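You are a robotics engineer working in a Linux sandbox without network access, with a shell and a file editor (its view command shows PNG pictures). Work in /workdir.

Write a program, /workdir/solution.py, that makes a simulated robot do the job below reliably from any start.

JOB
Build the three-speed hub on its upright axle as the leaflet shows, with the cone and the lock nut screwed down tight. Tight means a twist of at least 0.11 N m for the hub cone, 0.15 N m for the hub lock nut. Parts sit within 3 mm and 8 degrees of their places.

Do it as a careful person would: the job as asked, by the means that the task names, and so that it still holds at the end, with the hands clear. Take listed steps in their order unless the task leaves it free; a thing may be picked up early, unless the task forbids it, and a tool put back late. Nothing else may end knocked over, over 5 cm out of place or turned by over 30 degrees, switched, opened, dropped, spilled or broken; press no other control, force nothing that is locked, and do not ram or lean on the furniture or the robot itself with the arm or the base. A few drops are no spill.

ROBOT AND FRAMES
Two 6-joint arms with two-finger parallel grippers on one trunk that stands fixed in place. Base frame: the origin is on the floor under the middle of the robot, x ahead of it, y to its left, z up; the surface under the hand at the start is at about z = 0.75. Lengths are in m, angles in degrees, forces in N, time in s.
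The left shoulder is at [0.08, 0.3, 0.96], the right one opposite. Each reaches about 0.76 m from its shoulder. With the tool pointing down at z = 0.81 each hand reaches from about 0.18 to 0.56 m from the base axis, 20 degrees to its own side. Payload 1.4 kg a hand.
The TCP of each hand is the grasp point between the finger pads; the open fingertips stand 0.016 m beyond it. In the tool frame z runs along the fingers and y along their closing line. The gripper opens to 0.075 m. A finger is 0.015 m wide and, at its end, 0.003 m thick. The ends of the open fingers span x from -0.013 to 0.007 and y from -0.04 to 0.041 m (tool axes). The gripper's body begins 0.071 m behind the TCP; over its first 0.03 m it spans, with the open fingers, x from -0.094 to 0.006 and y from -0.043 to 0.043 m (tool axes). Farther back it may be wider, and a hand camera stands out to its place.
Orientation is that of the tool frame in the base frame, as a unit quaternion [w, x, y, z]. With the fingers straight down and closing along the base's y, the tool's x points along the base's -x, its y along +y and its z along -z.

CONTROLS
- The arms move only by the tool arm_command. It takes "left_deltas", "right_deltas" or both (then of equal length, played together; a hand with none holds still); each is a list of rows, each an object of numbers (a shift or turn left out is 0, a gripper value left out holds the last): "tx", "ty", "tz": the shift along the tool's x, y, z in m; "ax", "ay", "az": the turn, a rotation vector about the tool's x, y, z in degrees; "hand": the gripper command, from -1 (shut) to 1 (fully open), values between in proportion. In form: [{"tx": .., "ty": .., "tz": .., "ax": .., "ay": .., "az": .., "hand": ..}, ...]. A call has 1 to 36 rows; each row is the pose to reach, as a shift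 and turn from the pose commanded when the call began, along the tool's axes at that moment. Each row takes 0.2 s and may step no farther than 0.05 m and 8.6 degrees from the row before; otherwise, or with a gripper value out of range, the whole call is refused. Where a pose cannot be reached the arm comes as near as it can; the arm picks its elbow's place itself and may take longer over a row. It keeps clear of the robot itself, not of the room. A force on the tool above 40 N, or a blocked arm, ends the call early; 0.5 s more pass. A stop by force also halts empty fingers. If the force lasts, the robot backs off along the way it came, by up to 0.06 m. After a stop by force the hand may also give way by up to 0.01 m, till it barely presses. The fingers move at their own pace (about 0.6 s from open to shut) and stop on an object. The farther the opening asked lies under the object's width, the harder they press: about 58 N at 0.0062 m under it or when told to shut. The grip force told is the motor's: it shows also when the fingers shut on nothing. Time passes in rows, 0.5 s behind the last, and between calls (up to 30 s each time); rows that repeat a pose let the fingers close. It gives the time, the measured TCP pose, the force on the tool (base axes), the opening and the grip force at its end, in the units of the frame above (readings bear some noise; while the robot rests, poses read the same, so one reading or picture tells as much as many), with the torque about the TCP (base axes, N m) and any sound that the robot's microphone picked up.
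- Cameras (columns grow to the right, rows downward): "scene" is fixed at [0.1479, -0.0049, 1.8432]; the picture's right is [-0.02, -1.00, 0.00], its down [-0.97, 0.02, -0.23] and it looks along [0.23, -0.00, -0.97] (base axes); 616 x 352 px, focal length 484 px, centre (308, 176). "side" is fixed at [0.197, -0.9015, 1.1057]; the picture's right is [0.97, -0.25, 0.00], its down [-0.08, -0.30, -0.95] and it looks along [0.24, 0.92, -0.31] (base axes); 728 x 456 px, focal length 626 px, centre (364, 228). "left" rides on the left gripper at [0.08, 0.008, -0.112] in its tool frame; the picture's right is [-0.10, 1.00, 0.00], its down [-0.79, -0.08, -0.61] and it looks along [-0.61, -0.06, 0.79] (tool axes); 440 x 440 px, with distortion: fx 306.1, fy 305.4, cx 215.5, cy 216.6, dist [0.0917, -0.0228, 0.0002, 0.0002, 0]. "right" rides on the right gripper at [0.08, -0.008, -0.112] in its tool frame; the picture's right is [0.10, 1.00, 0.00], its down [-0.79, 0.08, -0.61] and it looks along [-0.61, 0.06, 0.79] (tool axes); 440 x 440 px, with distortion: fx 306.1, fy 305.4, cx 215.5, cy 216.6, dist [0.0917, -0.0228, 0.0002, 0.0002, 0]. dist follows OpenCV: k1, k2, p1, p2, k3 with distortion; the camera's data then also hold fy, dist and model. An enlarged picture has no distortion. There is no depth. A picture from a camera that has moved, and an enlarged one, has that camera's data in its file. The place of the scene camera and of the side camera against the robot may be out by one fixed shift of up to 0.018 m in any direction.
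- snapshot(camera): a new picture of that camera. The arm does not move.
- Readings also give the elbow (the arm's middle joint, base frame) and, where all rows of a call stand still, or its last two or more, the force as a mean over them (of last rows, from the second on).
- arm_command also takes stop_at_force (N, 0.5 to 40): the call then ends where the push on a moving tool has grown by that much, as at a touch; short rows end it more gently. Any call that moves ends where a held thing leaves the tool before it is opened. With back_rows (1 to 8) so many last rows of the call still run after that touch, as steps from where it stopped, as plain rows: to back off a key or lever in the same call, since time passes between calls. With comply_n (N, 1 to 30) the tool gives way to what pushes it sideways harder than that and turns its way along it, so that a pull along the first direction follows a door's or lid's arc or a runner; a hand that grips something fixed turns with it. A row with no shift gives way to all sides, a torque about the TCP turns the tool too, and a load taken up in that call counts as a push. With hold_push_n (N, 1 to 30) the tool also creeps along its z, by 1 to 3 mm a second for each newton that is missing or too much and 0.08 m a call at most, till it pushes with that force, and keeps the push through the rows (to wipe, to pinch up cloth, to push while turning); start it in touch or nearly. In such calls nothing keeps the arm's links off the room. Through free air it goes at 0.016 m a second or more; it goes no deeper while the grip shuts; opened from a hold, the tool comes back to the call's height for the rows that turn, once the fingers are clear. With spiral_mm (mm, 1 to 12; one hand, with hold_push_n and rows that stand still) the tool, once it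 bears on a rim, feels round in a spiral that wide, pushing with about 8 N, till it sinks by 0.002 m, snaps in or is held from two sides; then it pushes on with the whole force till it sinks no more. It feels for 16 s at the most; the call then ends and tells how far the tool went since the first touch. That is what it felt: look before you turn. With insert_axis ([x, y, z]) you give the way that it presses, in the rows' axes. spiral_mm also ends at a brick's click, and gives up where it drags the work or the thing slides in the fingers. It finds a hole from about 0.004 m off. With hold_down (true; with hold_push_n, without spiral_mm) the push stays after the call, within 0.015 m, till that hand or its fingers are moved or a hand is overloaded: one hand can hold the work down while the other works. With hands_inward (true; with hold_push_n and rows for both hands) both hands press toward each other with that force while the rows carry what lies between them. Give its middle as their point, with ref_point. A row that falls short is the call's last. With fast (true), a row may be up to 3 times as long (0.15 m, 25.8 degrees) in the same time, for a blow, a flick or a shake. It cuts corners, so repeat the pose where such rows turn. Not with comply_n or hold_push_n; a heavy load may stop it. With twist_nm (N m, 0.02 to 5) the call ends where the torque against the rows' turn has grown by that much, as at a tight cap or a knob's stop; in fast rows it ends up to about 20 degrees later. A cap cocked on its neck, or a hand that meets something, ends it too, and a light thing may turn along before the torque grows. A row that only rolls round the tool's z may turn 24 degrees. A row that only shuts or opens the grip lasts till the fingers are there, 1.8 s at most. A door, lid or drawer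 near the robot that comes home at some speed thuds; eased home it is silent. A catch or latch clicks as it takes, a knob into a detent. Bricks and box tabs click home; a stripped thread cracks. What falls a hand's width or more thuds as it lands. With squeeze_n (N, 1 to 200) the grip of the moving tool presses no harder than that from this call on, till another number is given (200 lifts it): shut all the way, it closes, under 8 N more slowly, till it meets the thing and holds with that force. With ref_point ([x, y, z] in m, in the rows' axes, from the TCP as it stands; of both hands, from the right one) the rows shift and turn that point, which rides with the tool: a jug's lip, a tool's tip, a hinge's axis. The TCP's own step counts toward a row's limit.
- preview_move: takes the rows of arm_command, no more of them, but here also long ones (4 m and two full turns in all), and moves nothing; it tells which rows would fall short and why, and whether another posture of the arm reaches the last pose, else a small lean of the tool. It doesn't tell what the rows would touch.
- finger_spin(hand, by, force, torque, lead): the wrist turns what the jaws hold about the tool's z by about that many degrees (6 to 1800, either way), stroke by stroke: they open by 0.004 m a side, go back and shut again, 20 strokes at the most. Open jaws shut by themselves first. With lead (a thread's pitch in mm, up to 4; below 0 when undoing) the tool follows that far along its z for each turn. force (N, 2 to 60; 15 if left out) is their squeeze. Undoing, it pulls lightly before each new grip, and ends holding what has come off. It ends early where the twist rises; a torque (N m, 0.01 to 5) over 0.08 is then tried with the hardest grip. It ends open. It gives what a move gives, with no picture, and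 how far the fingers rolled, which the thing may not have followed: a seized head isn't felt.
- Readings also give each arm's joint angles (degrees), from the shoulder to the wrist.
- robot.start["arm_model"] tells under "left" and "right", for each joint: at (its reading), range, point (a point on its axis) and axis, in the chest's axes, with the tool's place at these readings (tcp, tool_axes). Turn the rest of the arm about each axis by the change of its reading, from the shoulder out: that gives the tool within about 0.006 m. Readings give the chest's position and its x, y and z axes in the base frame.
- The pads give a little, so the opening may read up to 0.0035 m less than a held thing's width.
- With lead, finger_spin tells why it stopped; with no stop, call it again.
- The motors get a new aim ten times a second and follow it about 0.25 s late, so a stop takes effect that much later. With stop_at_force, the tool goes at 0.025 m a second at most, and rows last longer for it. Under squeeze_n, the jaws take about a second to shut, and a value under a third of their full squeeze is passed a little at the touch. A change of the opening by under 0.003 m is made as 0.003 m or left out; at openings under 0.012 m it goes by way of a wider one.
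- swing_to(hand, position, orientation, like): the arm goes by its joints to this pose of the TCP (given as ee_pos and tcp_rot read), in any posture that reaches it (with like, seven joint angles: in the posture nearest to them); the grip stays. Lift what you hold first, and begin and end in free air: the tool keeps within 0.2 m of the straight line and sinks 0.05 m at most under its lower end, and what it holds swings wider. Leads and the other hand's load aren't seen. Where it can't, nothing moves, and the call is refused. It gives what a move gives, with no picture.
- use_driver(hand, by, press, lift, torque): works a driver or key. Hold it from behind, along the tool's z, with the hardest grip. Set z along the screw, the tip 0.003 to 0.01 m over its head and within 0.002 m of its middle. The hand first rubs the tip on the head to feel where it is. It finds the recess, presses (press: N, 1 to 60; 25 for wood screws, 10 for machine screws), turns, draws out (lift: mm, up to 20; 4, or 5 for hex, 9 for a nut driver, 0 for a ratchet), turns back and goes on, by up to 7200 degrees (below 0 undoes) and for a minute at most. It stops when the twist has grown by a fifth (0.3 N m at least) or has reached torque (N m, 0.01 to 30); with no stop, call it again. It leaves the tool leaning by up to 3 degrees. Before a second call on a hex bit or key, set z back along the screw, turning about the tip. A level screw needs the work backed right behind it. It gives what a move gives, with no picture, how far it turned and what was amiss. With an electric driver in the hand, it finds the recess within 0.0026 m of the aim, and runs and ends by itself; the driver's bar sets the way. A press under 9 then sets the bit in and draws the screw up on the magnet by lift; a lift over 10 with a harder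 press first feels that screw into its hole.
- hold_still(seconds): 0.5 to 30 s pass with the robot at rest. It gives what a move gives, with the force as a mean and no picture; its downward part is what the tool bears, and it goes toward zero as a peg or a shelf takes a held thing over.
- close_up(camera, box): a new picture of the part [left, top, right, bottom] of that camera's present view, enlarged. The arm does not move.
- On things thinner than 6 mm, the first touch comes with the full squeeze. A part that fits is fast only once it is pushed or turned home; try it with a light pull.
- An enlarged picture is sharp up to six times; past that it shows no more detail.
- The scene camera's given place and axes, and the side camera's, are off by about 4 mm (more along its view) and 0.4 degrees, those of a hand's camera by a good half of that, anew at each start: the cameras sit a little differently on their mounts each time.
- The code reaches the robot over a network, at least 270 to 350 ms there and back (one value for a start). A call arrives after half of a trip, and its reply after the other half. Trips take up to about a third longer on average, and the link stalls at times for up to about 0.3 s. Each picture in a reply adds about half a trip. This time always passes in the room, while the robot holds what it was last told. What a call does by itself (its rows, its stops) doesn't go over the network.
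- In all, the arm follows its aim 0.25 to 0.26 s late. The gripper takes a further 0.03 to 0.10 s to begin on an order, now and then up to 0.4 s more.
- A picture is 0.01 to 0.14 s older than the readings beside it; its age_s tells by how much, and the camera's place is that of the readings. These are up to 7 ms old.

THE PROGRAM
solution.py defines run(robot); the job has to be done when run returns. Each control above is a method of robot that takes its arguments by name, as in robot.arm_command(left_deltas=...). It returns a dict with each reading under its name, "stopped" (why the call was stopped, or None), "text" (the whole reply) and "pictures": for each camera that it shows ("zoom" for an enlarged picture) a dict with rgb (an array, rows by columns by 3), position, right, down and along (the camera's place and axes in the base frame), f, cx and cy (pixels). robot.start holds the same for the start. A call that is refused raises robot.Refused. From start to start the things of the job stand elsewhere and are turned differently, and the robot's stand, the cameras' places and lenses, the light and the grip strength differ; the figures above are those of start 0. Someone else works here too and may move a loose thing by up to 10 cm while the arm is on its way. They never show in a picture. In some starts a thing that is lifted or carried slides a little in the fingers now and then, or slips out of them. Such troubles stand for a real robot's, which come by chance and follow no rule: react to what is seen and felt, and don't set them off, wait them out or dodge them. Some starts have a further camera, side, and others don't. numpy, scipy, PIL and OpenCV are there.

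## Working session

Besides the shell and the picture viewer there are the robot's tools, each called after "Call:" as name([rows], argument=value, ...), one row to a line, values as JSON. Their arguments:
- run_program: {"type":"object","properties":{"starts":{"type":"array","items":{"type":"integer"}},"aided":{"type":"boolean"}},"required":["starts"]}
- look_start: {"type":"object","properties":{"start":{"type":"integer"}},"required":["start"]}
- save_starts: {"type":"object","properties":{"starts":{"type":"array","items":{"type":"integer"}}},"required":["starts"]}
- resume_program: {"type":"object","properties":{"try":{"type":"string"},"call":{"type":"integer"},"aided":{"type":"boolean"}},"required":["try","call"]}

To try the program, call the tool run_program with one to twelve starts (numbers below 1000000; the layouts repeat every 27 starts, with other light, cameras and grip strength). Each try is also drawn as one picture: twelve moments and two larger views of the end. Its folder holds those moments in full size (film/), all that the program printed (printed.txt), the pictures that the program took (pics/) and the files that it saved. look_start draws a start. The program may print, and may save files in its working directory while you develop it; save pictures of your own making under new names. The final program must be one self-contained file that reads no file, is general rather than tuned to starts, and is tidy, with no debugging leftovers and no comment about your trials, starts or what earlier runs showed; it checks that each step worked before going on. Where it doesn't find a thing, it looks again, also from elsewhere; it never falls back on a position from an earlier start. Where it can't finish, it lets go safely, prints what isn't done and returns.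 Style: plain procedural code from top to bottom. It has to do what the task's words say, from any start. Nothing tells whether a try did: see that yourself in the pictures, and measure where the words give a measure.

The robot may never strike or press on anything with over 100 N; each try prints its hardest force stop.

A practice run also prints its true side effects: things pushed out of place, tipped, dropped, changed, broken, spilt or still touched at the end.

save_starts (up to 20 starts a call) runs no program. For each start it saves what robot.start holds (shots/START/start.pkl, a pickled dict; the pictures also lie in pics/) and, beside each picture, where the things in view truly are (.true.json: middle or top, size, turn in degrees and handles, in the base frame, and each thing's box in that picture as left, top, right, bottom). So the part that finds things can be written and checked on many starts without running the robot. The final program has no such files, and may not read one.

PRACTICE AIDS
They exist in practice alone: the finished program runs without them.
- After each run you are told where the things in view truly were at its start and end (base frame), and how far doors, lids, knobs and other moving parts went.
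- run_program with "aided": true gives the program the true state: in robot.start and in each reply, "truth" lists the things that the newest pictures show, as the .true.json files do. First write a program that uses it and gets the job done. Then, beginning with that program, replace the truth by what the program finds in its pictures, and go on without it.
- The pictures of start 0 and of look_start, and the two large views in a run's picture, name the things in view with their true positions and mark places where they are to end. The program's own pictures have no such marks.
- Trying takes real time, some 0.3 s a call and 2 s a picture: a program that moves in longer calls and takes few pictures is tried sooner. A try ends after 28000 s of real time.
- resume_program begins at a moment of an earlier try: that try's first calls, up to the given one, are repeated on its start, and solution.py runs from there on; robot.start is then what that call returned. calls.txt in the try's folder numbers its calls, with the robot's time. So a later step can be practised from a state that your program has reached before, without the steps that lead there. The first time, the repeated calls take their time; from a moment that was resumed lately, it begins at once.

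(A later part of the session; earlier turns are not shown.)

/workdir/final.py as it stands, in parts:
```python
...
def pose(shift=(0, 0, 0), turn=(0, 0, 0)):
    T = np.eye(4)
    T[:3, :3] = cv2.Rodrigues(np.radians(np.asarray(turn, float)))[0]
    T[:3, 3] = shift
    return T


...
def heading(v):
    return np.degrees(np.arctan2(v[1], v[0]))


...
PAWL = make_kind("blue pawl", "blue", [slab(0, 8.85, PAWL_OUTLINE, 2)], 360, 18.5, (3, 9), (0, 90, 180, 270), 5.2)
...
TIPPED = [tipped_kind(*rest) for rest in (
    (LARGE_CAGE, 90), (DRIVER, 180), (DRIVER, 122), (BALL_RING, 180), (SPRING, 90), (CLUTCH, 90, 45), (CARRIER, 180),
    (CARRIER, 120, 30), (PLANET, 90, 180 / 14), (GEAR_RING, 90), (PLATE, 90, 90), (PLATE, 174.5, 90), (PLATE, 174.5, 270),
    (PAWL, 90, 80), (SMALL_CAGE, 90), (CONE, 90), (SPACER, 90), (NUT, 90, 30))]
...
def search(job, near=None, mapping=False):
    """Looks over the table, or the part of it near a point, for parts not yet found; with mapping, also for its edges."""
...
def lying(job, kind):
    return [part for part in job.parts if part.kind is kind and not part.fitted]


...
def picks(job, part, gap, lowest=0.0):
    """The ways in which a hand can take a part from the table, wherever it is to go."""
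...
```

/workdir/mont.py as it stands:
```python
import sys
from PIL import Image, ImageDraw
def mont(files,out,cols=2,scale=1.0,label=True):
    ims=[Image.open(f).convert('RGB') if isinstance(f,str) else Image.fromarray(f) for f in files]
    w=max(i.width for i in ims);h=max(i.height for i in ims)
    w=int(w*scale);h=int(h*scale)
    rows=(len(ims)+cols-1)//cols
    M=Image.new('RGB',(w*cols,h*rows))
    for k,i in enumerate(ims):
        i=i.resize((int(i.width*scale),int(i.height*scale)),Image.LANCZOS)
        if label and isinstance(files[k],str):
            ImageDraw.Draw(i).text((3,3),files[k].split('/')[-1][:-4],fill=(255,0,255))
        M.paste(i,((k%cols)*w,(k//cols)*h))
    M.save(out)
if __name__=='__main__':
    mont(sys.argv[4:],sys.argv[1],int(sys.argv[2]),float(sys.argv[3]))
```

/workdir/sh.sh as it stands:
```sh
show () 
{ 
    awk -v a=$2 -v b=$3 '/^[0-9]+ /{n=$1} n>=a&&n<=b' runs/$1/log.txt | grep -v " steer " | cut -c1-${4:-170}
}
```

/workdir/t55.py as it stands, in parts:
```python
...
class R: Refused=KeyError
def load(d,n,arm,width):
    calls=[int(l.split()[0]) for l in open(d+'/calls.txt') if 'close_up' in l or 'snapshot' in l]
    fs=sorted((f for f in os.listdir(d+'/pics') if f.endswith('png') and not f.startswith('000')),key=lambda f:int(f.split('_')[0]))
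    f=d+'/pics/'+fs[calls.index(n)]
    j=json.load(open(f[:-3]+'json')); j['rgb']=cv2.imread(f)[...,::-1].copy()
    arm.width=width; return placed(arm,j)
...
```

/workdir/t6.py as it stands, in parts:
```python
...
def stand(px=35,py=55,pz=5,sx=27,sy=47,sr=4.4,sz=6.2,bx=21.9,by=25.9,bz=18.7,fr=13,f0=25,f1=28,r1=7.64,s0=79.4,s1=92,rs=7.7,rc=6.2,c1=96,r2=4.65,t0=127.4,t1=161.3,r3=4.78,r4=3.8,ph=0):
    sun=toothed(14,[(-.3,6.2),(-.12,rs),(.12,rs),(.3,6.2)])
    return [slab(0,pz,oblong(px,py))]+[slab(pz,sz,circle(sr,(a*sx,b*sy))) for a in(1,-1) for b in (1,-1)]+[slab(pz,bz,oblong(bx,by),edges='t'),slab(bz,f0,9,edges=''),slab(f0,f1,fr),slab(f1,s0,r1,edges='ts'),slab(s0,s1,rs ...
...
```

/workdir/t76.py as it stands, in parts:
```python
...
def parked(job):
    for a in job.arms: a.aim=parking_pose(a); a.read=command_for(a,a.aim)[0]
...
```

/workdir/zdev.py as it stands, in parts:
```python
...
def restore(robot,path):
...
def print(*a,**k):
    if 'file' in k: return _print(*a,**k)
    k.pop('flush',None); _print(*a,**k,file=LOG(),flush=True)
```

View /workdir/m.png

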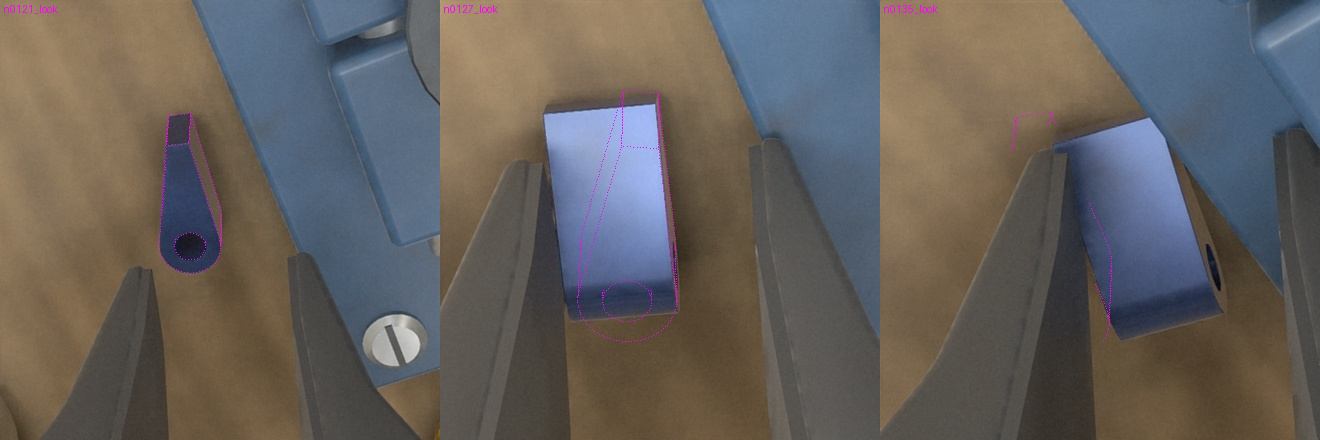

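```bash
cd /workdir; cat src/b_parts.py; cat > t92.py <<'E'
import glob,re,sys,numpy as np
rows=[]
for f in sorted(glob.glob('runs/061_*/log.txt')+glob.glob('runs/053_*/log.txt')+glob.glob('runs/044_*/log.txt')+glob.glob('runs/045_*/log.txt')):
    L=open(f).read().split('\n')
    state=0
    for i,l in enumerate(L):
        if re.search(r' (WAY|RELAY|RESCUE|TURNOVER) ',l): way=l; state=1
        elif state==1 and ' look ' in l: state=2
        elif state==2 and ' steer ' in l:
            v=[float(x) for x in re.findall(r'\[([^\]]*)\]',l)[-1].split()]
            nxt=[m for m in L[i+1:i+3] if ' steer ' in m]
            w=[float(x) for x in re.findall(r'\[([^\]]*)\]',nxt[0])[0].split()] if nxt else [0,0,0]
            rows.append((np.hypot(v[0],v[1]),v[2],np.hypot(w[0],w[1]),w[2],f.split('/')[1],way[:70]))
            state=0
a=np.array([r[:4] for r in rows])
print(len(a))
for k in range(4): print(np.percentile(a[:,k],[1,10,50,90,97,99,100]).round(1))
for r in sorted(rows,reverse=True)[:15]: print(np.round(r[:4],1),r[4:])
print()
for r in sorted(rows,key=lambda r:-r[2])[:15]: print(np.round(r[:4],1),r[4:])
E
python3 t92.py
```

```text
# ---------------------------------------------------------------- the stand and the parts (origin: middle of the underside)

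AXLE_TIP = 160.9
SUN_TOP = 92.3
LEAD = 1.0
STAND = ([slab(0, 4.8, oblong(35, 55))]
         + [slab(4.8, 6.05, circle(4.4, (27 * a, 47 * b))) for a in (1, -1) for b in (1, -1)]
         + [slab(4.8, 18.4, oblong(21.9, 25.9), edges="t"), slab(18.4, 25.2, 9, edges=""), slab(25.2, 27.8, 12.9)])
AXLE = [slab(27.8, 79.5, 7.75, edges="ts"), slab(79.5, SUN_TOP, 7.4, edges=""), slab(SUN_TOP, 94.9, 4.72, edges=""),
        slab(94.9, 127.2, 4.72), slab(127.2, AXLE_TIP - 1, 4.75, edges="s"), slab(AXLE_TIP - 1, AXLE_TIP, 3.8, edges="t")]
STAND_POINTS = studs(STAND + AXLE + [slab(4, 4.8, oblong(35 - inset, 55 - inset)) for inset in (2.5, 5, 8)])
FINGER_RIM = np.array([(0, 13.8), (1, 14.2), (1.8, 14.9), (2.5, 14.2), (2.9, 13), (7.2, -12), (15, -31)])
PLANET_PINS = [spin(angle) @ pose((14.25, 0, 8)) for angle in (-30, 90, 210)]
PAWL_PINS = [spin(angle) @ pose((15.5, 0, 8), (0, 0, 90)) for angle in (0, 180)]


def finger_rims(width):
    """The outer rims of the two fingers as the hand's camera sees them, and their pose in the tool's frame."""
    line = np.r_[FINGER_RIM, FINGER_RIM[-2:0:-1]] + (width / 2, 0)
    return [slab(5.9, 6, line * (sign, 1), edges="t") for sign in (1, -1)], pose(turn=np.full(3, 120 / 3 ** 0.5))


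def ball_cage(radius, bore):
    return [slab(0, 0.8, radius, bore), slab(0.8, 6.1, radius - 1, bore + 1, edges=""), slab(6.1, 6.9, radius, bore)]


def pins(places, radius, top):
    return [piece for T in places for piece in (slab(8, top - 0.8, circle(radius, T[:2, 3], 24)),
                                                slab(top - 0.8, top, circle(radius - 0.8, T[:2, 3], 24), edges="t"))]


def make_kind(name, colour, shape, period, width, band, grips=None, middle=0.0):
    """A kind of part. It looks the same every period degrees (0: round).

    The fingers take it by its width, in a band of heights round the point (middle, 0); grips lists the headings
    that the hand may have against it.
    """
    points = studs(shape)
    return SimpleNamespace(name=name, colour=colour, shape=shape, period=period, width=width, band=band,
                           grips=range(0, 360, 10) if grips is None else grips, middle=middle, studs=points,
                           radius=np.linalg.norm(points[:, :2] - (middle, 0), axis=1).max(), height=points[:, 2].max(),
                           grasp=middle, aside=0.0, proper=None)


def tipped_kind(kind, tilt, side=0.0):
    """A kind as it may lie after a fall: tilted toward x, over its side at that heading. It is taken across its widest place."""
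    frame = pose(turn=(0, tilt, 0)) @ spin(-side)
    points = apply(frame, kind.studs)
    low, high = points.min(0), points.max(0)
    widest = points[(points[:, 1] < low[1] + 0.5) | (points[:, 1] > high[1] - 0.5)]
    x, y, z = (widest.min(0) + widest.max(0)) / 2
    shape = [{**piece, "frame": pose((-x, -y, -low[2])) @ frame} for piece in kind.shape]
    period = kind.period if tilt == 180 else 180 if kind in REVERSIBLE and kind is not PAWL else 360
    tipped = make_kind("tipped " + kind.name, kind.colour, shape, period, high[1] - low[1],
                       (max(0.4, z - low[2] - 4), z - low[2] + 4), None if tilt > 170 else (0, 180))
    tipped.proper = kind
    return tipped


def tipped_shell(tilt, rest, level, aside, width):
    """The shell as it may lie after a fall, with the tilt of its next rest on the way to upright.

    It is too wide for the fingers but at its neck and at the wall of its open end: that level of its axis, and so far aside.
    """
    tipped = tipped_kind(SHELL, tilt)
    tipped.grasp, _, z = apply(tipped.shape[0]["frame"], (0, 0, level))
    tipped.rest, tipped.aside, tipped.width, tipped.band = rest, aside, width, (z - 10, z - 2)
    return tipped


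SPROCKET_OUTLINE = toothed(14, [(-0.37, 25.1), (-0.07, 31.2), (0.07, 31.2), (0.37, 25.1)])
PLANET_OUTLINE = toothed(14, [(-0.36, 5.83), (-0.14, 7.08), (0.14, 7.08), (0.36, 5.83)])
PAWL_OUTLINE = [4.03 * toward(angle)[:2] for angle in np.linspace(80, 280, 25)] + [(14.45, -1.42), (14.45, 1.42)]
CLUTCH_OUTLINE = [apply(spin(angle), corner)[:2] for angle in range(0, 360, 90)
                  for corner in [(17, -3.5, 0), (17, 3.5, 0)] + [12 * toward(a) for a in np.linspace(17, 73, 10)]]

LARGE_CAGE = make_kind("large ball cage", "brass", ball_cage(12.87, 8.47), 0, 25.7, (1, 7))
DRIVER = make_kind("sprocket driver", "grey", [
    slab(0, 2.5, SPROCKET_OUTLINE, 8.27), slab(2.5, 6.05, 18.65, 8.27, edges="ts"), slab(6.05, 23.7, 16.24, 8.27, edges="s"),
    slab(23.7, 24.8, 15.65, 9.4, edges="t")], 360 / 14, 32.5, (15, 25))
BALL_RING = make_kind("brass ball ring", "brass", [
    slab(0.6, 2.6, 28, 16.4, edges="bs"), slab(2.6, 3.2, 27.4, 16.5, edges="t"), slab(3.2, 11.2, 24.8, 16.35, edges="ts"),
    slab(11.2, 11.8, 24.2, 16.35, edges="t")], 0, 49.6, (4.5, 12))
SPRING = make_kind("red spring", "red", [slab(0, 0.6, 10.5, 9.2, edges="b"), slab(0.6, 8.2, 10.8, 8.9, edges="s"),
                                         slab(8.2, 8.8, 10.5, 9.2, edges="t")], 0, 22, (1, 8.5))
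CLUTCH = make_kind("sliding clutch", "grey", [slab(0, 7.8, CLUTCH_OUTLINE, 8.34)], 90, 34, (1, 8), range(0, 360, 90))
CARRIER = make_kind("planet carrier", "grey", [slab(0.6, 7.4, 20.5, 8.27), slab(7.4, 8, 19.9, 9.2, edges="t")]
                    + pins(PLANET_PINS, 2.2, 27.1), 120, 41, (1, 8))
PLANET = make_kind("planet gear", "brass", [slab(0, 12, PLANET_OUTLINE, 2.37)], 360 / 14, 13, (4, 12))
GEAR_RING = make_kind("gear ring", "grey", [slab(0, 41.9, 24.4, 22, edges="bs"), slab(30, 42.3, 22, 20.3, edges=""),
                                            slab(41.9, 42.4, 23.9, 22, edges="t")], 0, 48.8, (30, 42))
PLATE = make_kind("pawl plate", "grey", [slab(0, 7.9, 20.5, 8.2, *[circle(2.42, T[:2, 3], 24) for T in PLANET_PINS]),
                                         slab(7.9, 15.6, 10.6, 8.2, edges="ts"), slab(15.6, 16, 10.2, 8.6, edges="t")]
                  + pins(PAWL_PINS, 1.82, 17), 360, 41, (1.5, 8))
PAWL = make_kind("blue pawl", "blue", [slab(0, 8.85, PAWL_OUTLINE, 2)], 360, 18.5, (3, 9), (0, 90, 180, 270), 5.2)
SHELL = make_kind("hub shell", "grey", [
    slab(0, 4.3, 27.8, 25, edges="bs"), slab(4.3, 6.55, 36), slab(6.55, 62.3, 27.8, edges="s"), slab(62.3, 64.6, 36),
    slab(64.6, 72.7, 27.9, edges="ts"), slab(72.7, 79.8, 19.05, 5.36, edges="ts"), slab(79.8, 83.2, 19.05, 11.46, edges="s"),
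    slab(83.2, 84, 18.25, 12.26, edges="t")], 0, 38.1, (74.5, 84))
SMALL_CAGE = make_kind("small ball cage", "brass", ball_cage(10.88, 5.48), 0, 21.8, (1, 7))
CONE = make_kind("hub cone", "grey", [slab(0, 10.2, 12.2, 4.85), slab(10.2, 10.8, 11.6, 5.95, edges="t")],
                 0, 24.5, (3, 11))
SPACER = make_kind("green spacer", "green", [slab(0.5, 7.4, 10.03, 5.3), slab(7.4, 8.05, 9.5, 6.05, edges="t")],
                   0, 20, (1, 8))
NUT = make_kind("lock nut", "grey", [slab(0, 8, circle(9.86, corners=6), 5.22)], 60, 17, (1.5, 8), range(0, 360, 60))
ORDER = [LARGE_CAGE, DRIVER, BALL_RING, SPRING, CLUTCH, CARRIER, PLANET, PLANET, PLANET, GEAR_RING, PLATE, PAWL, PAWL,
         SHELL, SMALL_CAGE, CONE, SPACER, NUT]
REVERSIBLE = [LARGE_CAGE, SPRING, CLUTCH, PLANET, PAWL, SMALL_CAGE, SPACER, NUT]
TIPPED = [tipped_kind(*rest) for rest in (
    (LARGE_CAGE, 90), (DRIVER, 180), (DRIVER, 122), (BALL_RING, 180), (SPRING, 90), (CLUTCH, 90, 45), (CARRIER, 180),
    (CARRIER, 120, 30), (PLANET, 90, 180 / 14), (GEAR_RING, 90), (PLATE, 90, 90), (PLATE, 174.5, 90), (PLATE, 174.5, 270),
    (PAWL, 90, 80), (SMALL_CAGE, 90), (CONE, 90), (SPACER, 90), (NUT, 90, 30))]
SHELL_ON_SIDE = tipped_shell(90, 0, 83, 0, 38.1)
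TIPPED += [tipped_shell(180, 90, 0, 28.5, 15.5), tipped_shell(131, 90, 0, 28.5, 15.5), SHELL_ON_SIDE]
916
[0.1 0.4 0.9 1.8 2.4 3.1 4.4]
[-1.7 -0.8  0.3  1.4  2.3  2.9  9.4]
[0.1 0.5 1.5 3.3 4.  4.6 5.6]
[-6.2 -3.5 -1.7 -0.2  0.2  0.6  3.2]
[ 4.4 -2.1  3.6 -3.3] ('053_start470', '1098 1613 WAY blue pawl right 30 90 4.0 24.01 5.3')
[ 4.2  6.2  0.5 -3.6] ('061_start510', '116 171 RESCUE blue pawl left 0 180 4.0 5.4')
[3.9 9.4 1.9 3.2] ('053_start464', '638 938 WAY planet gear left 50 280 4.0 -15.55 7.02')
[ 3.8 -0.8  2.6 -2.8] ('045_start325', '1194 1731 WAY small ball cage right 30 20 4.0 17.68 1.63')
[3.5 2.6 1.7 0.7] ('053_start464', '800 1167 WAY pawl plate left 30 20 4.0 -15.55 1.6')
[ 3.4  3.2  1.  -1.3] ('053_start475', '990 1454 WAY hub shell right 50 20 4.0 29.37 3.77')
[  3.3  -6.3   3.9 -10.2] ('044_start323', '371 544 RELAY sliding clutch right 10 90 4.0 [360. 2.92] inf')
[ 3.2  3.6  0.6 -0.9] ('044_start313', '950 1380 WAY hub shell right 50 20 4.0 29.34 3.77')
[ 3.2  2.9  2.7 -0.3] ('044_start308', '959 1378 WAY blue pawl right 30 90 4.0 23.89 5.89')
[ 3.1  0.1  3.6 -2.5] ('044_start308', '441 638 WAY sliding clutch left 40 180 4.0 -25.14 1.6')
[ 3.  -1.8  2.8 -2. ] ('045_start346', '859 1203 WAY blue pawl left 30 90 4.0 -23.33 4.71')
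[ 2.9 -1.5  4.2 -3.3] ('053_start470', '923 1338 WAY pawl plate left 30 20 4.0 -34.99 2.41')
[ 2.9  3.1  2.5 -0.9] ('053_start462', '963 1414 RELAY blue pawl right 10 180 4.0 [423.68 82.87] inf')
[ 2.7  1.8  2.4 -0. ] ('045_start325', '525 753 WAY sliding clutch right 40 0 4.0 17.68 1.64')
[ 2.7 -0.2  4.2 -3.5] ('044_start318', '1083 1698 WAY small ball cage left 30 300 4.0 -6.94 2.01')

[ 0.1  0.7  5.6 -3. ] ('045_start325', '819 1173 WAY gear ring right 30 60 4.0 17.68 2.03')
[ 2.6 -1.5  5.6 -5.1] ('044_start308', '1048 1516 WAY hub shell right 40 350 4.0 23.89 2.87')
[ 1.5  0.9  5.4 -4.4] ('045_start324', '896 1202 WAY pawl plate left 30 140 4.0 -26.52 4.9')
[ 1.4  0.7  5.  -3.8] ('053_start473', '367 543 WAY planet carrier left 35 150 4.0 -21.07 1.78')
[ 2.1 -0.2  4.9 -2.4] ('045_start324', '1010 1377 RELAY blue pawl right 20 180 4.0 [383.68 92.2] inf')
[ 2.4 -0.6  4.8 -2.3] ('044_start310', '328 462 WAY sliding clutch left 40 0 4.0 -18.27 2.25')
[  0.9   2.4   4.8 -10.6] ('053_start475', '864 1261 RELAY blue pawl left 50 270 4.0 [294.8 120.65] inf')
[ 1.7 -0.5  4.8 -3.4] ('045_start330', '905 1393 WAY small ball cage right 30 10 4.0 16.47 1.3')
[ 0.7  0.4  4.6 -3.1] ('053_start465', '1005 1512 WAY hub cone right 30 10 4.0 16.51 1.71')
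[ 0.4 -0.3  4.6 -3.9] ('061_start512', '1247 1853 WAY lock nut right 30 300 4.0 25.02 2.5')
[ 1.2  0.4  4.6 -2.2] ('045_start346', '1290 1889 WAY lock nut right 30 120 4.0 12.43 3.1')
[ 1.3 -0.1  4.5 -2.7] ('053_start465', '730 1091 WAY pawl plate right 30 10 4.0 -3.49 3.57')
[ 2.   1.8  4.5 -4.2] ('053_start462', '896 1316 WAY blue pawl left 25 90 4.0 -37.72 2.94')
[ 0.7  1.8  4.4 -2.7] ('044_start309', '709 1039 WAY pawl plate left 25 20 4.0 -18.59 2.73')
[ 0.7 -0.1  4.4 -3.5] ('053_start472', '1140 1708 RELAY blue pawl left 20 270 4.0 [334.98 9.22] inf')
```

```bash
cd /workdir; cat t76.py | head -40; cat t55.py | head -40; cat x14.py; cat zdev.py | head -120
```

```text
exec(open('t55.py').read().split("def dataset")[0])
def note(*a): pass
def meets_body(*a): return False
def why(job,arm,start,goal):
    solids, points = riding_solids(arm), obstacles(job, arm)
    ends = [(T, clearance(job, T, solids, points)) for T in (start, goal)]; print('ends',[round(g,1) for _,g in ends])
    lowest = min(start[2, 3], goal[2, 3]); margin,widening=(6, (0.12, 0.12, 0.004))
    for within in (1000,330):
        for height in [lowest] + [z for z in (830, 870, 910, 950, 990, 1030) if z > lowest + 5]:
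            corners = [start, lifted(arm, start, height, within), lifted(arm, goal, height, within), goal]; joints=None; out='ok'
            for leg,T in ((k,T) for k,(A, B) in enumerate(zip(corners, corners[1:])) for T in between(arm, A, B, 10, 4)):
                needed = min([margin] + [gap - 1.5 + np.linalg.norm((T - end)[:3, 3] * widening) for end, gap in ends])
                _, joints, spare = command_for(arm, T, joints); c=clearance(job, T, solids, points)
                if spare < 0.5 or c < needed:
                    L=apply(inverse(T),points); D=np.array([distance_to(s,L) for s in solids]); i,j=np.unravel_index(D.argmin(),D.shape)
                    out='leg %d at %s spare %.1f gap %.1f need %.1f solid %d pt %s'%(leg,T[:3,3].round(),spare,c,needed,i,points[j].round()); break
            print(' ',within,round(height),out)
def parked(job):
    for a in job.arms: a.aim=parking_pose(a); a.read=command_for(a,a.aim)[0]
def hold_it(job,arm,part,grip,pitch,low,rise=24):
    hold=hold_of(part.kind,grip,pitch,low); arm.aim=raised(part.pose@hold,rise); arm.read=command_for(arm,arm.aim)[0]
    arm.held=part; arm.grip=inverse(hold); arm.hold=hold; arm.width=width_of(part.kind,grip); arm.opening=0
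if __name__=='__main__':
    job=restore(R(),'runs/040_start153/cp_0.pkl'); job.tried=[]; parked(job); arm=job.arms[1]
    nut=lying(job,NUT)[0]; arm.width=arm.opening=22
    for gap,low in ((4,0),(2.5,0),(1.5,0),(4,5.4),(2.5,5.4),(1.5,5.4)):
        print('  ',gap,low,[(k.arm.side[0],k.pitch,k.grip,round(k.cost,1)) for k in picks(job,nut,gap,low)])
    why(job,arm,arm.aim,raised(nut.pose@hold_of(NUT,300,10,5.4),18.5))
    nut.pose=pose((3.1,-7.3,0))@nut.pose; hold_it(job,arm,nut,60,-10,5.4)
    sp=free_spots(job,nut)[0]; at=pose((*sp,TABLE),(0,0,bearing(arm,sp)-yaw_of(arm.hold))); print(sp)
    why(job,arm,arm.aim,raised(at,25)@arm.hold)
import sys,glob,re,json
exec(open('solution.py').read())
import builtins; print=builtins.print
class R: Refused=KeyError
def load(d,n,arm,width):
    calls=[int(l.split()[0]) for l in open(d+'/calls.txt') if 'close_up' in l or 'snapshot' in l]
    fs=sorted((f for f in os.listdir(d+'/pics') if f.endswith('png') and not f.startswith('000')),key=lambda f:int(f.split('_')[0]))
    f=d+'/pics/'+fs[calls.index(n)]
    j=json.load(open(f[:-3]+'json')); j['rgb']=cv2.imread(f)[...,::-1].copy()
    arm.width=width; return placed(arm,j)
def dataset(kind,runs):
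    out=[]
    for d in runs:
        try: job=restore(R(),d+'/cp_0.pkl')
        except Exception: continue
        L=open(d+'/log.txt').read().split('\n')
        ks=[k for k,l in enumerate(L) if f'WAY {kind.name}' in l]
        if not ks: continue
        w=L[ks[0]].split(kind.name)[1].split(); arm=[a for a in job.arms if a.side==w[0]][0]
        looks,hands=[],[]
        for l in L[ks[0]+1:]:
            if 'Trouble' in l or 'CHECK' in l or ' measure ' in l: break
            if ' look ' in l: looks.append(int(l.split()[0]))
            if ' hand ' in l: hands.append(int(l.split()[0]))
        if len(hands)<2: continue
        part=[p for p in job.parts if p.kind is kind][0]
        out.append(dict(d=d,pose=part.pose,looks=[load(d,n,arm,kind.width+8) for n in (looks[0],looks[-1])],hands=[load(d,n,arm,kind.width-1) for n in hands[:2]]))
    return out
def test(D,shape,show=None,sp=(2,2,2,4,4,.01)):
    rows=[]; ims=[]
    for e in D:
        T1,f1=locate([e['looks'][0]],shape,e['pose'],(15,15,1,.3,.3,.01),15); T1=pose(T1[:3,3])
        T2,f2=locate([e['looks'][1]],shape,T1,(3,3,1,.3,.3,.01),3); T2=pose(T2[:3,3])
        g=inverse(e['looks'][1].tool)@T2; Ts=[T1,T2]; ch=[]
        for v in e['hands']:
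            S,f=locate([v],shape,v.tool@g,sp,5); ch.append(difference(S,v.tool@g)); g=inverse(v.tool)@S; Ts.append(S)
        y=spin(-yaw_of(e['looks'][1].tool))[:3,:3]; y2=spin(-yaw_of(e['hands'][1].tool))[:3,:3]
        rows.append(np.r_[y@(T2-T1)[:3,3],y@ch[0][:3],(y@ch[0][3:])[:2],y2@ch[1][:3],(y2@ch[1][3:])[:2],T2[2,3]-750,f1,f2,f])
        if show: ims+=[overlay(v,[(shape,inverse(v.eye)@T,[v.hand])]) for v,T in zip(e['looks']+e['hands'],Ts)]
    if show: cv2.imwrite(show,np.vstack([np.hstack([cv2.resize(i,(380,380)) for i in ims[k:k+4]]) for k in range(0,16,4)])[...,::-1])
CASES={437:('052_start437',13,14,'hub shell',(480,-250)),463:('053_start463',13,14,'hub shell',(260,-280)),420:('045_start420',10,11,'pawl plate',(536,0)),417:('045_start417',12,13,'blue pawl',(480,-370)),153:('040_start153',0,0,'lock nut',None)}
CASE=CASES[463]
def run(robot):
    cv2.setNumThreads(1)
    robot=Tap(robot); NOTE['robot']=robot; t0=time.time(); now=robot.start
    try:
        job=restore(robot,'/workdir/runs/%s/cp_%d.pkl'%CASE[:2])
        for a in job.arms:
            take_readings(a,now); a.command=a.read; a.aim=tool_now(a); a.adrift=True; a.opening=a.width if a.width>3 else 0; a.held=None
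        job.parts=[p for p in job.parts if p.fitted or p.kind.name!=CASE[3]]
        job.tried=[]; free_hands(job)
        search(job,np.array([*CASE[4],750.]))
        for n,k in list(enumerate(ORDER))[CASE[1]:CASE[2]]:
            if not build(job,k): print('FAILED',n,k.name); break
            checkpoint(job,str(n+1))
        clear_hands(job)
    except Exception: print(traceback.format_exc()[-1200:])
    print('calls',robot.n,'wall',round(time.time()-t0),'in calls',round(robot.wall),'cpu',round(time.process_time()))

# ======== development harness
import pickle, time, os, traceback
np.set_printoptions(precision=2, suppress=True, linewidth=200)
class Tap:
    def __init__(s, robot):
        s.r = robot; s.start = robot.start; s.Refused = robot.Refused; s.n = 0; s.t = robot.start.get('t', 0); s.wall = 0; s.log = []
    def __getattr__(s, name):
        f = getattr(s.r, name)
        def call(**k):
            t = time.time(); s.n += 1
            r = f(**k); s.wall += time.time() - t; s.t = r.get('t', s.t)
            if 'truth' in r and r['truth']: s.truth = r['truth']
            extra = [l for l in r['text'].split('\n') if any(w in l for w in ('sound', 'reach', 'heard', 'click', 'thud', 'crack', 'left the'))]
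            if (r['stopped'] or extra) and name != 'preview_move': print('   [call %d %s] stopped=%s %s' % (s.n, name, r['stopped'], extra))
            return r
        return call
def new_job(robot):
    job = SimpleNamespace(arms=[make_arm(robot, s) for s in ('right', 'left')], parts=[], fixed_points=np.zeros((0, 3)), walls=TRUNK+(convex(box((-400,2000),(400,2000),(0,2000))),), leaflet=(), table=np.zeros((2,2)), foot=None, tried=[], stand=None, sightings=[])
    return job
def slim(view): return dict(rgb=view.rgb, f=view.f, centre=view.centre, stated=view.stated, eye=view.eye, tool=view.tool, side=view.arm.side, width=view.arm.width, mount=view.arm.mount)
NAMES={'large hub ball cage':LARGE_CAGE,'sprocket driver':DRIVER,'brass ball ring':BALL_RING,'red clutch spring':SPRING,'sliding clutch':CLUTCH,'planet carrier':CARRIER,'planet gear':PLANET,'toothed gear ring':GEAR_RING,'pawl plate':PLATE,'blue pawl':PAWL,'hub shell':SHELL,'small hub ball cage':SMALL_CAGE,'hub cone':CONE,'green axle spacer':SPACER,'hub lock nut':NUT}
def fat(d):
    S=d['stated']; v=make_view(dict(rgb=d['rgb'],f=d['f'],cx=d['centre'][0]+.5,cy=d['centre'][1]+.5,right=S[:3,0],down=S[:3,1],along=S[:3,2],position=S[:3,3]/1000))
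    v.eye=d['eye']; v.tool=d['tool']; v.hand=(gripper_solids(d['width'],0.8),inverse(d['mount'])); v.side=d['side']; v.arm=SimpleNamespace(width=d['width'],mount=d['mount'],side=d['side']); return v
NOTE=dict(n=0,robot=None)
def overlay(view,items,s=1,cols=((255,0,255),(0,255,255),(255,255,0),(0,255,0))):
    im=(255*(view.rgb/255.)**0.8).astype(np.uint8)
    for k,(shape,T,scr) in enumerate(items):
        p,d=visible_edges(view,shape,T,scr)
        for u in to_pixels(view,apply(T,p)).round().astype(int): im[u[1],u[0]]=cols[k%4]
    return im
PEND=[]
def note(tag,*a):
    if tag=='checkpoint': return checkpoint(a[0],str(a[1]))
    if tag=='+': PEND.append(a[0]); return
    if tag=='first': NOTE['first']=a; return
    if tag=='steer': a=(*PEND,*a)
    if tag=='lower': a=(*a,*PEND)
    PEND.clear()
    r=NOTE['robot']; n=r.n if r else 0
    if tag in('look','hand','anchor'):
        arm,view,kind,seen,found,d=a
        cv2.imwrite(f'n{n:04d}_{tag}.jpg',overlay(view,[(kind.shape,inverse(view.eye)@seen,[view.hand])])[...,::-1]); a=(arm.side,kind.name,round(found,2),d)
    if tag=='peek':
        arm=a[0]; v=close_up(arm,tool_now(arm)[:3,3],90); cv2.imwrite(f'n{n:04d}_peek.jpg',v.rgb[...,::-1]); a=(tool_now(arm)[:3,3].round(1),arm.aim[:3,3].round(1),arm.width,arm.reply[arm.side+'_grasp_force'],arm.reply[arm.side+'_force'])
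    if tag=='hub':
        cv2.imwrite(f'n{n:04d}_{tag}.jpg',overlay(a[0][0][0],[q[1:] for q in a[0]])[...,::-1]); a=a[1:]
    if tag=='measure':
        E,x,f=a; h=len(E)//2
        cv2.imwrite(f'n{n:04d}_{tag}.jpg',np.hstack([overlay(e[0][0],[q[1:] for q in e]) for e in (E[:h],E[h:])])[...,::-1]); a=(x.round(1),f)+(('REFIT from',*NOTE['first']) if np.abs(NOTE['first'][0]-x[6:9]).max()>.01 else ())
    if tag=='identify':
        view,parts=a
        cv2.imwrite(f'n{n:04d}_{tag}{len(os.listdir("."))}.jpg',overlay(view,[(p.kind.shape,inverse(view.eye)@p.pose,[]) for p in parts[:1]])[...,::-1]); a=['%s %.2f |'%(p.kind.name,p.score) for p in parts[:2]]
    if tag=='scan':
        job,view,wood,looked,unknown=a
        m=np.dstack([wood*150+unknown*100,wood*120+taken_cells(job)*100,(looked&~wood)*200]).astype(np.uint8)[::-1,::-1]
        m=cv2.resize(m,None,fx=3,fy=3,interpolation=cv2.INTER_NEAREST)[:438]; im=view.rgb.copy(); im[known_pixels(job,view,5)]//=2
        cv2.imwrite(f'n{n:04d}_{tag}.jpg',np.hstack([im[:438],m])[...,::-1]); pickle.dump((slim(view),view.arm.grey),open(f'n{n:04d}_scan.pkl','wb'))
        a=(view.arm.side,view.tool[:3,3].round(),round(pitch_of(view.tool)),job.table.ravel(),[l.corners[:4].mean(0).round() for l in job.leaflet],int(unknown.sum()))
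    import re
    t=' '.join(str(round(v,2) if isinstance(v,float) else v) for v in a); t=re.sub(r' +',' ',t).replace('[ ','[').replace(' ]',']')
    print(n,round(r.t) if r else 0,tag,t,file=LOG(),flush=True)
def checkpoint(job,name):
    r=job.arms[0].robot; kinds=[p.kind for p in job.parts]
    for a in job.arms: a.robot=None; a.reply={k:v for k,v in a.reply.items() if k!='pictures'}
    for p in job.parts: p.kind=p.kind.name
    pickle.dump((job,r.n,{k:v for k,v in r.start.items()}),open(f'cp_{name}.pkl','wb'))
    for a in job.arms: a.robot=r
    for p,k in zip(job.parts,kinds): p.kind=k
    print('CHECKPOINT',name,'call',r.n,'t',r.t,flush=True)
def restore(robot,path):
    job,robot.n,robot.start=pickle.load(open(path,'rb'))
    for a in job.arms: a.robot=robot; a.hold=getattr(a,'hold',None)
    job.fixed_points=apply(job.stand,STAND_POINTS)
    for p in job.parts:
        p.kind=[k for k in ORDER+TIPPED if k.name==p.kind][0]
        if p.seat is not None: p.seat=min(PINNED[p.kind.name][1],key=lambda S:np.abs(S-p.seat).sum())
    return job

_LOG=[]
def LOG():
    if not _LOG: _LOG.append(open('log.txt','w'))
    return _LOG[0]
_print=print
def print(*a,**k):
    if 'file' in k: return _print(*a,**k)
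    k.pop('flush',None); _print(*a,**k,file=LOG(),flush=True)
```

```bash
cd /workdir; cat src/e_room.py
```

```text
# ---------------------------------------------------------------- keeping clear of things

TABLE = 750.0
TRUNK = (convex(box((-400, 174), (-700, 700), (0, 862))), *(convex(prism(62, 860, 1020) + (70, y, 0)) for y in (300, -300)))
FINGER_STEPS = [(16, -7, 2.8), (-12, -24, 7.5), (-40, -42, 19), (-62, -94, 26), (-71, -94, 26)]  # z, front x, thickness
WRIST_MOTOR = convex(box((-150, -60), (-70, 70), (-196, -136)))  # comes low where the fingers lean back toward the robot


def gripper_solids(width, grown=0.0):
    """The fingers, body, wrist and camera as convex solids in the tool's frame."""
    return solids_at(round(width * 2) / 4, grown)


@cache
def solids_at(half, grown):
    solids = []
    for sign in (1, -1):
        levels = [box((front - grown, 6 + grown), sign * np.array([half - grown, half + thick + grown]), [z + grown])
                  for z, front, thick in FINGER_STEPS]
        solids += [np.r_[lower, upper] for lower, upper in zip(levels, levels[1:])]
    wide = max(45, half + 26)
    solids += [box((-94, 8), (-wide, wide), (-80, -63)), box((-94, 8), (-46, 46), (-101, -68)),
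               box((-100, -10), (-42, 42), (-275, -101))]
    if not grown:
        solids += [box((-10, 80), (-14, 14), (-137, -114)),
                   apply(pose((80, 0, -112), (0, -37.5, 0)), box((-14, 14), (-25, 25), (-24, 3)))]
    return tuple(convex(corners) for corners in solids)


def walls(left=400, back=2000):
    """The robot's trunk, and what may stand to the left of the table and behind it."""
    return *TRUNK, convex(box((-400, 3000), (left, 3000), (0, 2000))), convex(box((back, 3000), (-3000, 3000), (0, 2000)))


def obstacles(job, arm, without=None, other_at=None):
    """Points on all that the arm has to keep clear of."""
    points = [job.fixed_points]
    points += [apply(part.pose, part.kind.studs) for part in job.parts if part is not arm.held and part is not without]
    other = other_arm(job, arm)
    for solid in gripper_solids(other.width):
        halfway = (solid.corners[:, None] + solid.corners[None])[np.triu_indices(len(solid.corners))] / 2
        points.append(apply(other.aim if other_at is None else other_at, halfway))
    return np.concatenate(points)


def other_arm(job, arm):
    return job.arms[1] if arm is job.arms[0] else job.arms[0]


def clearance(job, T, solids, points, floor=True):
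    """About how far solids that ride on the tool at pose T stay from the points, the walls and the table."""
    local = apply(inverse(T), points)
    local = local[np.linalg.norm(local - (-10, 0, -90), axis=1) < 240]
    corners = apply(T, np.concatenate([solid.corners for solid in solids]))
    gaps = [distance_to(solid, local).min() for solid in solids if len(local)]
    gaps += [distance_to(wall, corners).min() for wall in job.walls + job.leaflet]
    return min(gaps + [corners[:, 2].min() - TABLE if floor else 50.0])


def riding_solids(arm):
    """The gripper and its load, as they hang from the pose that the tool is aimed at."""
    if arm.held is None:
        return gripper_solids(max(arm.width, arm.opening))
    kind, hang = arm.held.kind, inverse(arm.aim) @ tool_now(arm)
    load = apply(arm.grip, prism(kind.radius, 0, kind.height) + (kind.middle, 0, 0))
    return tuple(convex(apply(hang, corners)) for corners in [load] + [solid.corners for solid in gripper_solids(arm.width)])


def lifted(arm, T, height, within):
    """T raised to a height and drawn in toward the arm's base as far as needed."""
    out = pose((0, 0, max(0, height - T[2, 3]))) @ T
    inward = pose(-10 * toward(bearing(arm, T[:3, 3])))
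    while extent(arm, out[:3, 3]) > 150 and (extent(arm, out[:3, 3]) > within or not reaches(arm, out, 3)):
        out = inward @ out
    return out


def plan_route(job, arm, start, goal):
    """Corner poses of the lowest way to the goal that is in reach and clear, or None. A tight end may get a sidestep."""
    solids, points = riding_solids(arm), obstacles(job, arm)
    ends = [(T, clearance(job, T, solids, points)) for T in (start, goal)]
    lowest = min(start[2, 3], goal[2, 3])
    heights = [lowest] + [z for z in (830, 870, 910, 950, 990, 1030) if z > lowest + 5]

    def is_clear(corners, margin, widening):
        joints = None
        for T in (T for A, B in zip(corners, corners[1:]) for T in between(arm, A, B, 10, 4)):
            needed = min([margin] + [gap - 1.5 + np.linalg.norm((T - end)[:3, 3] * widening) for end, gap in ends])
            _, joints, spare = command_for(arm, T, joints)
            if spare < 0.5 or clearance(job, T, solids, points) < needed:
                return False
        return True

    steps = [pose(70 * toward(arm.outward * angle) + 20 * UP) for angle in (90, 65, 115, -90, -65, -115, 40, 180)]
    doors = [(step @ start, goal) if ends[0][1] < ends[1][1] else (start, step @ goal) for step in steps]
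    for first, last in [(start, goal)] + doors:
        for room in ((14, (0.2, 0.2, 0.02)), (6, (0.12, 0.12, 0.004))):
            if is_clear([start, first], *room) and is_clear([last, goal], *room):
                for within, height in product((1000, 330), heights):
                    corners = [first, lifted(arm, first, height, within), lifted(arm, last, height, within), last]
                    if is_clear(corners, *room):
                        return [start, *corners, goal]
    return None


def travel(job, arm, goal, settle=2):
    """Takes the tool to a pose through free air, aiming higher by as much as its load pulls it down."""
    if arm.adrift or np.linalg.norm(difference(tool_now(arm), arm.aim)[:3]) > 6:
        note("adrift", arm.side, arm.adrift, difference(tool_now(arm), arm.aim))
        regain_command(arm)
    if arm.held:
        sags = np.arange(arm.aim[2, 3] - tool_now(arm)[2, 3], 0, -3)
        goal = next((raised(goal, sag) for sag in sags if reaches(arm, raised(goal, sag), 1.5)), goal)
    corners = plan_route(job, arm, arm.aim, goal)
    if corners is None:
        raise Trouble(f"the {arm.side} arm has no clear way")
    rows = []
    for A, B in zip(corners, corners[1:]):
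        if np.abs(difference(A, B)).max() > 0.5:
            rows += between(arm, A, B, 25 if arm.held else 35, 7.5) + [B]
    if not follow(arm, rows + [goal] * settle):
        raise Trouble(f"the {arm.side} arm was stopped on its way: {arm.reply['stopped']}")


def parking_pose(arm):
    return tool_pose(arm.points[0] * (1, 1, 0) + (270, 0, 980), 0, 15)


def park(job, arm):
    if np.abs(difference(arm.aim, parking_pose(arm))).max() > 3:
        travel(job, arm, parking_pose(arm), settle=1)
        regain_command(arm)
```

```bash
cd /workdir; cat > t93.py <<'E'
exec(open('t76.py').read().split("if __name__")[0])
import time
job=restore(R(),'runs/061_start510/cp_0.pkl'); job.tried=[]; parked(job)
print(job.stand[:3,3], heading(job.stand[:,0]))
pawl=min(lying(job,PAWL),key=lambda p:np.linalg.norm(p.pose[:2,3]-(540,62)))
print(pawl.pose[:3,3],heading(pawl.pose[:,0]))
pawl.kind=[k for k in TIPPED if k.proper is PAWL][0]; pawl.pose=pose((532,68,750),(0,0,-11.8))
print(pawl.kind.band,pawl.kind.width,pawl.kind.height)
for gap,low in ((4,0),(2.5,0),(1.5,0),(4,5.4),(2.5,5.4),(1.5,5.4)):
    print('  ',gap,low,[(k.arm.side[0],k.pitch,k.grip,round(k.cost,1)) for k in picks(job,pawl,gap,low)])
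E
python3 t93.py; python3 - <<'E'
import glob,json
for f in sorted(glob.glob('/workdir/shots/24/*.true.json')+glob.glob('/workdir/shots/24/pics/*scene*.true.json'))[:1]:
    for t in json.load(open(f)) if isinstance(json.load(open(f)),list) else json.load(open(f)).get('things',[]):
        print(t)
E
```

```text
[492.39  48.49 750.  ] 0.3991515473627401
[536.61  71.31 750.  ] -106.2263262911024
(0.4, np.float64(7.09468366042187)) 17.80003349938757 7.788047652918958
   4 0 []
   2.5 0 []
   1.5 0 []
   4 5.4 []
   2.5 5.4 []
   1.5 5.4 []
{'name': 'large hub ball cage', 'centre': [0.511, 0.121, 0.753], 'size': [0.026, 0.026, 0.007], 'yaw': 101.0, 'tilt': 0, 'foot_top_z': [0.75, 0.757], 'box': [331, 162, 339, 170]}
{'name': 'sprocket driver', 'centre': [0.433, 0.319, 0.762], 'size': [0.06, 0.058, 0.025], 'yaw': -176.0, 'tilt': 0, 'foot_top_z': [0.75, 0.775], 'box': [332, 114, 348, 128]}
{'name': 'brass ball ring', 'centre': [0.501, 0.416, 0.756], 'size': [0.056, 0.056, 0.012], 'yaw': -12.0, 'tilt': 0, 'foot_top_z': [0.75, 0.762], 'box': [360, 105, 375, 117]}
{'name': 'red clutch spring', 'centre': [0.314, 0.116, 0.754], 'size': [0.023, 0.022, 0.009], 'yaw': 154.0, 'tilt': 0, 'foot_top_z': [0.75, 0.759]}
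{'name': 'sliding clutch', 'centre': [0.295, 0.356, 0.754], 'size': [0.034, 0.034, 0.008], 'yaw': -32.0, 'tilt': 0, 'foot_top_z': [0.75, 0.758], 'box': [307, 100, 316, 107]}
{'name': 'planet carrier', 'centre': [0.428, 0.06, 0.764], 'size': [0.041, 0.04, 0.027], 'yaw': 156.0, 'tilt': 0, 'foot_top_z': [0.75, 0.777], 'box': [298, 161, 311, 175]}
{'name': 'toothed gear ring', 'centre': [0.483, -0.288, 0.771], 'size': [0.049, 0.049, 0.042], 'yaw': -52.0, 'tilt': 0, 'foot_top_z': [0.75, 0.792], 'box': [248, 252, 268, 275]}
{'name': 'pawl plate', 'centre': [0.602, 0.085, 0.759], 'size': [0.041, 0.041, 0.017], 'yaw': 91.0, 'tilt': 0, 'foot_top_z': [0.75, 0.767], 'box': [349, 178, 362, 190]}
{'name': 'hub shell', 'centre': [0.669, -0.277, 0.792], 'size': [0.072, 0.072, 0.084], 'yaw': 64.0, 'tilt': 0, 'foot_top_z': [0.75, 0.834], 'box': [308, 273, 338, 310]}
{'name': 'small hub ball cage', 'centre': [0.354, -0.019, 0.753], 'size': [0.022, 0.022, 0.007], 'yaw': -115.0, 'tilt': 0, 'foot_top_z': [0.75, 0.757], 'box': [269, 174, 276, 181]}
{'name': 'green axle spacer', 'centre': [0.506, -0.057, 0.754], 'size': [0.02, 0.02, 0.008], 'yaw': -100.0, 'tilt': 0, 'foot_top_z': [0.75, 0.758], 'box': [305, 202, 311, 209]}
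{'name': 'planet gear', 'centre': [0.367, 0.279, 0.756], 'size': [0.013, 0.012, 0.012], 'yaw': -80.0, 'tilt': 0, 'foot_top_z': [0.75, 0.762]}
{'name': 'planet gear', 'centre': [0.596, 0.18, 0.756], 'size': [0.013, 0.012, 0.012], 'yaw': -136.0, 'tilt': 0, 'foot_top_z': [0.75, 0.762]}
{'name': 'planet gear', 'centre': [0.573, 0.326, 0.756], 'size': [0.013, 0.012, 0.012], 'yaw': -120.0, 'tilt': 0, 'foot_top_z': [0.75, 0.762]}
{'name': 'blue pawl', 'centre': [0.54, 0.062, 0.755], 'size': [0.008, 0.019, 0.009], 'yaw': 155.0, 'tilt': 0, 'foot_top_z': [0.75, 0.759]}
{'name': 'blue pawl', 'centre': [0.372, 0.035, 0.755], 'size': [0.008, 0.019, 0.009], 'yaw': 170.0, 'tilt': 0, 'foot_top_z': [0.75, 0.759]}
```

```bash
cd /workdir; ls runs/061_start507 | grep -n "n09[0-3]"; . ./sh.sh; show 061_start507 880 945 | cut -c1-250; python3 mont.py m.png 4 1 runs/061_start507/n092[2-5]_hub.jpg
```

```text
262:n0900_measure.jpg
263:n0903_measure.jpg
264:n0909_measure.jpg
265:n0918_anchor.jpg
266:n0921_anchor.jpg
267:n0922_hub.jpg
268:n0923_hub.jpg
269:n0924_hub.jpg
270:n0925_hub.jpg
271:n0928_scan.jpg
272:n0928_scan.pkl
273:n0929_identify273.jpg
274:n0934_scan.jpg
275:n0934_scan.pkl
276:n0935_identify276.jpg
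277:n0937_scan.jpg
278:n0937_scan.pkl
279:n0938_identify279.jpg
280:n0939_identify280.jpg
880 1305 look right hub shell 0.73 [-0.11 0.13 -0.18 -0.07 -0.25 -0.]
881 1308 width 36.5 51.5
884 1310 hand right hub shell 0.74 [0.37 -0.27 -4.35 1.04 -4.18 0.]
884 1310 adrift right False [-13.89 -3.27 -22.37 -1.13 3.96 -0.16]
887 1319 hand right hub shell 0.72 [5.1 3.78 -2.79 2.77 -3.74 0.]
889 1319 measure [-0.1 -0.1 -0.1 -0.1 0.1 0. 0.3 -0. -0.6 -0.5 -0.5 -0.3] [0.7 0. 0.63 0.61]
889 1319 line up [4.83 5.09 -13.38 -0.49 1.16 -0.]
892 1323 measure [0. -0. 0. -0. -0. -0. -0.4 0.4 -0.7 -0.4 -0.7 -0.] [0.71 0. 0.61 0.68]
892 1323 line up [0.07 -0.29 3.01 0.21 0.36 0.]
894 1326 lower 155.9 [0.6 -0.7 157.1 -8.4] [0.6 -0.2 153.5 0.4]
895 1329 lower 116 [-1.6 -1.6 115.1 -1.6]
897 1329 measure [0.1 -0. 0. 0. -0. 0. -1.9 1.8 -1.1 -0.3 -0.6 -0.1 0.3 0.3 0.1 -0. -0.1 1.3] [0.71 0. 0. 0.67 0. 0.66]
897 1329 line up [2.8 0.42 -2.47 0.82 -0.16 -0.]
900 1333 measure [0.2 0.1 -0. 0.1 -0.1 -0. -1.9 1.8 -0.1 -0.4 -0.5 -0.2 0.3 0.2 0.1 -0.1 0. -3.8] [0.72 0. 0. 0.67 0. 0.71]
900 1333 line up [0.7 -0.15 -2.27 -0.16 0.12 -0.]
903 1336 measure [0. 0. -0. 0. -0. -0. -1.8 1.7 -0.1 -0.3 -0.6 -0. 0.3 0.3 0. -0.1 0. 4.5] [0.71 0. 0. 0.69 0. 0.69]
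903 1336 line up [-0.24 -0.51 -0.52 -0.17 0.36 -0.]
907 1342 lower 104 [0.7 0.1 110.8 2.] [-0. -1.5 105.5 -0.7] [-0. -1.1 104.8 -2.7] [0.2 -0.6 102.5 -1.4]
909 1342 measure [0.1 0. -0. 0. -0.1 0. -1.9 2.1 0. -0.4 -0.4 -0.1 0.3 0.1 0. 0. 0. -3.3] [0.71 0. 0. 0.69 0. 0.63]
909 1342 line up [-0.34 -0.63 -7.4 -0.15 0.32 -0.]
   [call 910 arm_command] stopped=stopped in row 6 (right hand): the held thing left the tool; the commanded pose is now the measured one ['stopped in row 6 (right hand):
Trouble: the hub shell slipped out of the fingers.
910 1346 adrift right True [0. 0. 0. 0. 0. 0.]
918 1361 anchor right stand 0.71 [-0.95 0.55 -0.69 -0.07 -0.06 0.06]
921 1366 anchor left stand 0.66 [-0.2 -1.67 -0.64 -0.07 -0.01 -0.18]
922 1366 hub hub shell [-0.07 -0.54 41.8 0.68 1.36] [-0.34 0.14 -0.24] [0.13 0.18]
923 1366 hub hub shell [-0.09 0.29 45.85 0.26 1.37] [0.28 -0.52 -0.14] [0.14 0.14]
924 1366 hub hub shell [0.02 0.01 44.58 0.71 1.37] [-0.01 -0.03 -0.03] [0.21 0.21]
925 1366 hub hub shell [-0.11 -0.39 85.08 1.23 1.37] [0.11 0.39 0.04] [0.21 0.]
928 1374 scan right [348. -10. 1001.] 24 [180. -380. 885. 590.] [array([768., 71., 750.])] 1872
929 1374 identify tipped hub shell 0.35 | tipped hub shell 0.34 |
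934 1386 scan left [311. 156. 999.] 24 [180. -380. 885. 590.] [array([768., 71., 750.])] 465
935 1386 identify blue pawl 0.22 | sliding clutch 0.14 |
937 1395 scan left [340. 224. 1000.] 24 [180. -380. 885. 590.] [array([768., 71., 750.])] 6
938 1395 identify tipped hub shell 0.28 | lock nut 0.22 |
939 1395 identify lock nut 0.15 | tipped hub shell 0.14 |
941 1408 scan left [282. 240. 1000.] 0 [180. -380. 885. 590.] [array([768., 71., 750.])] 19591
945 1414 scan right [282. -241. 999.] 0 [180. -380. 885. 590.] [array([768., 71., 750.])] 10927
```

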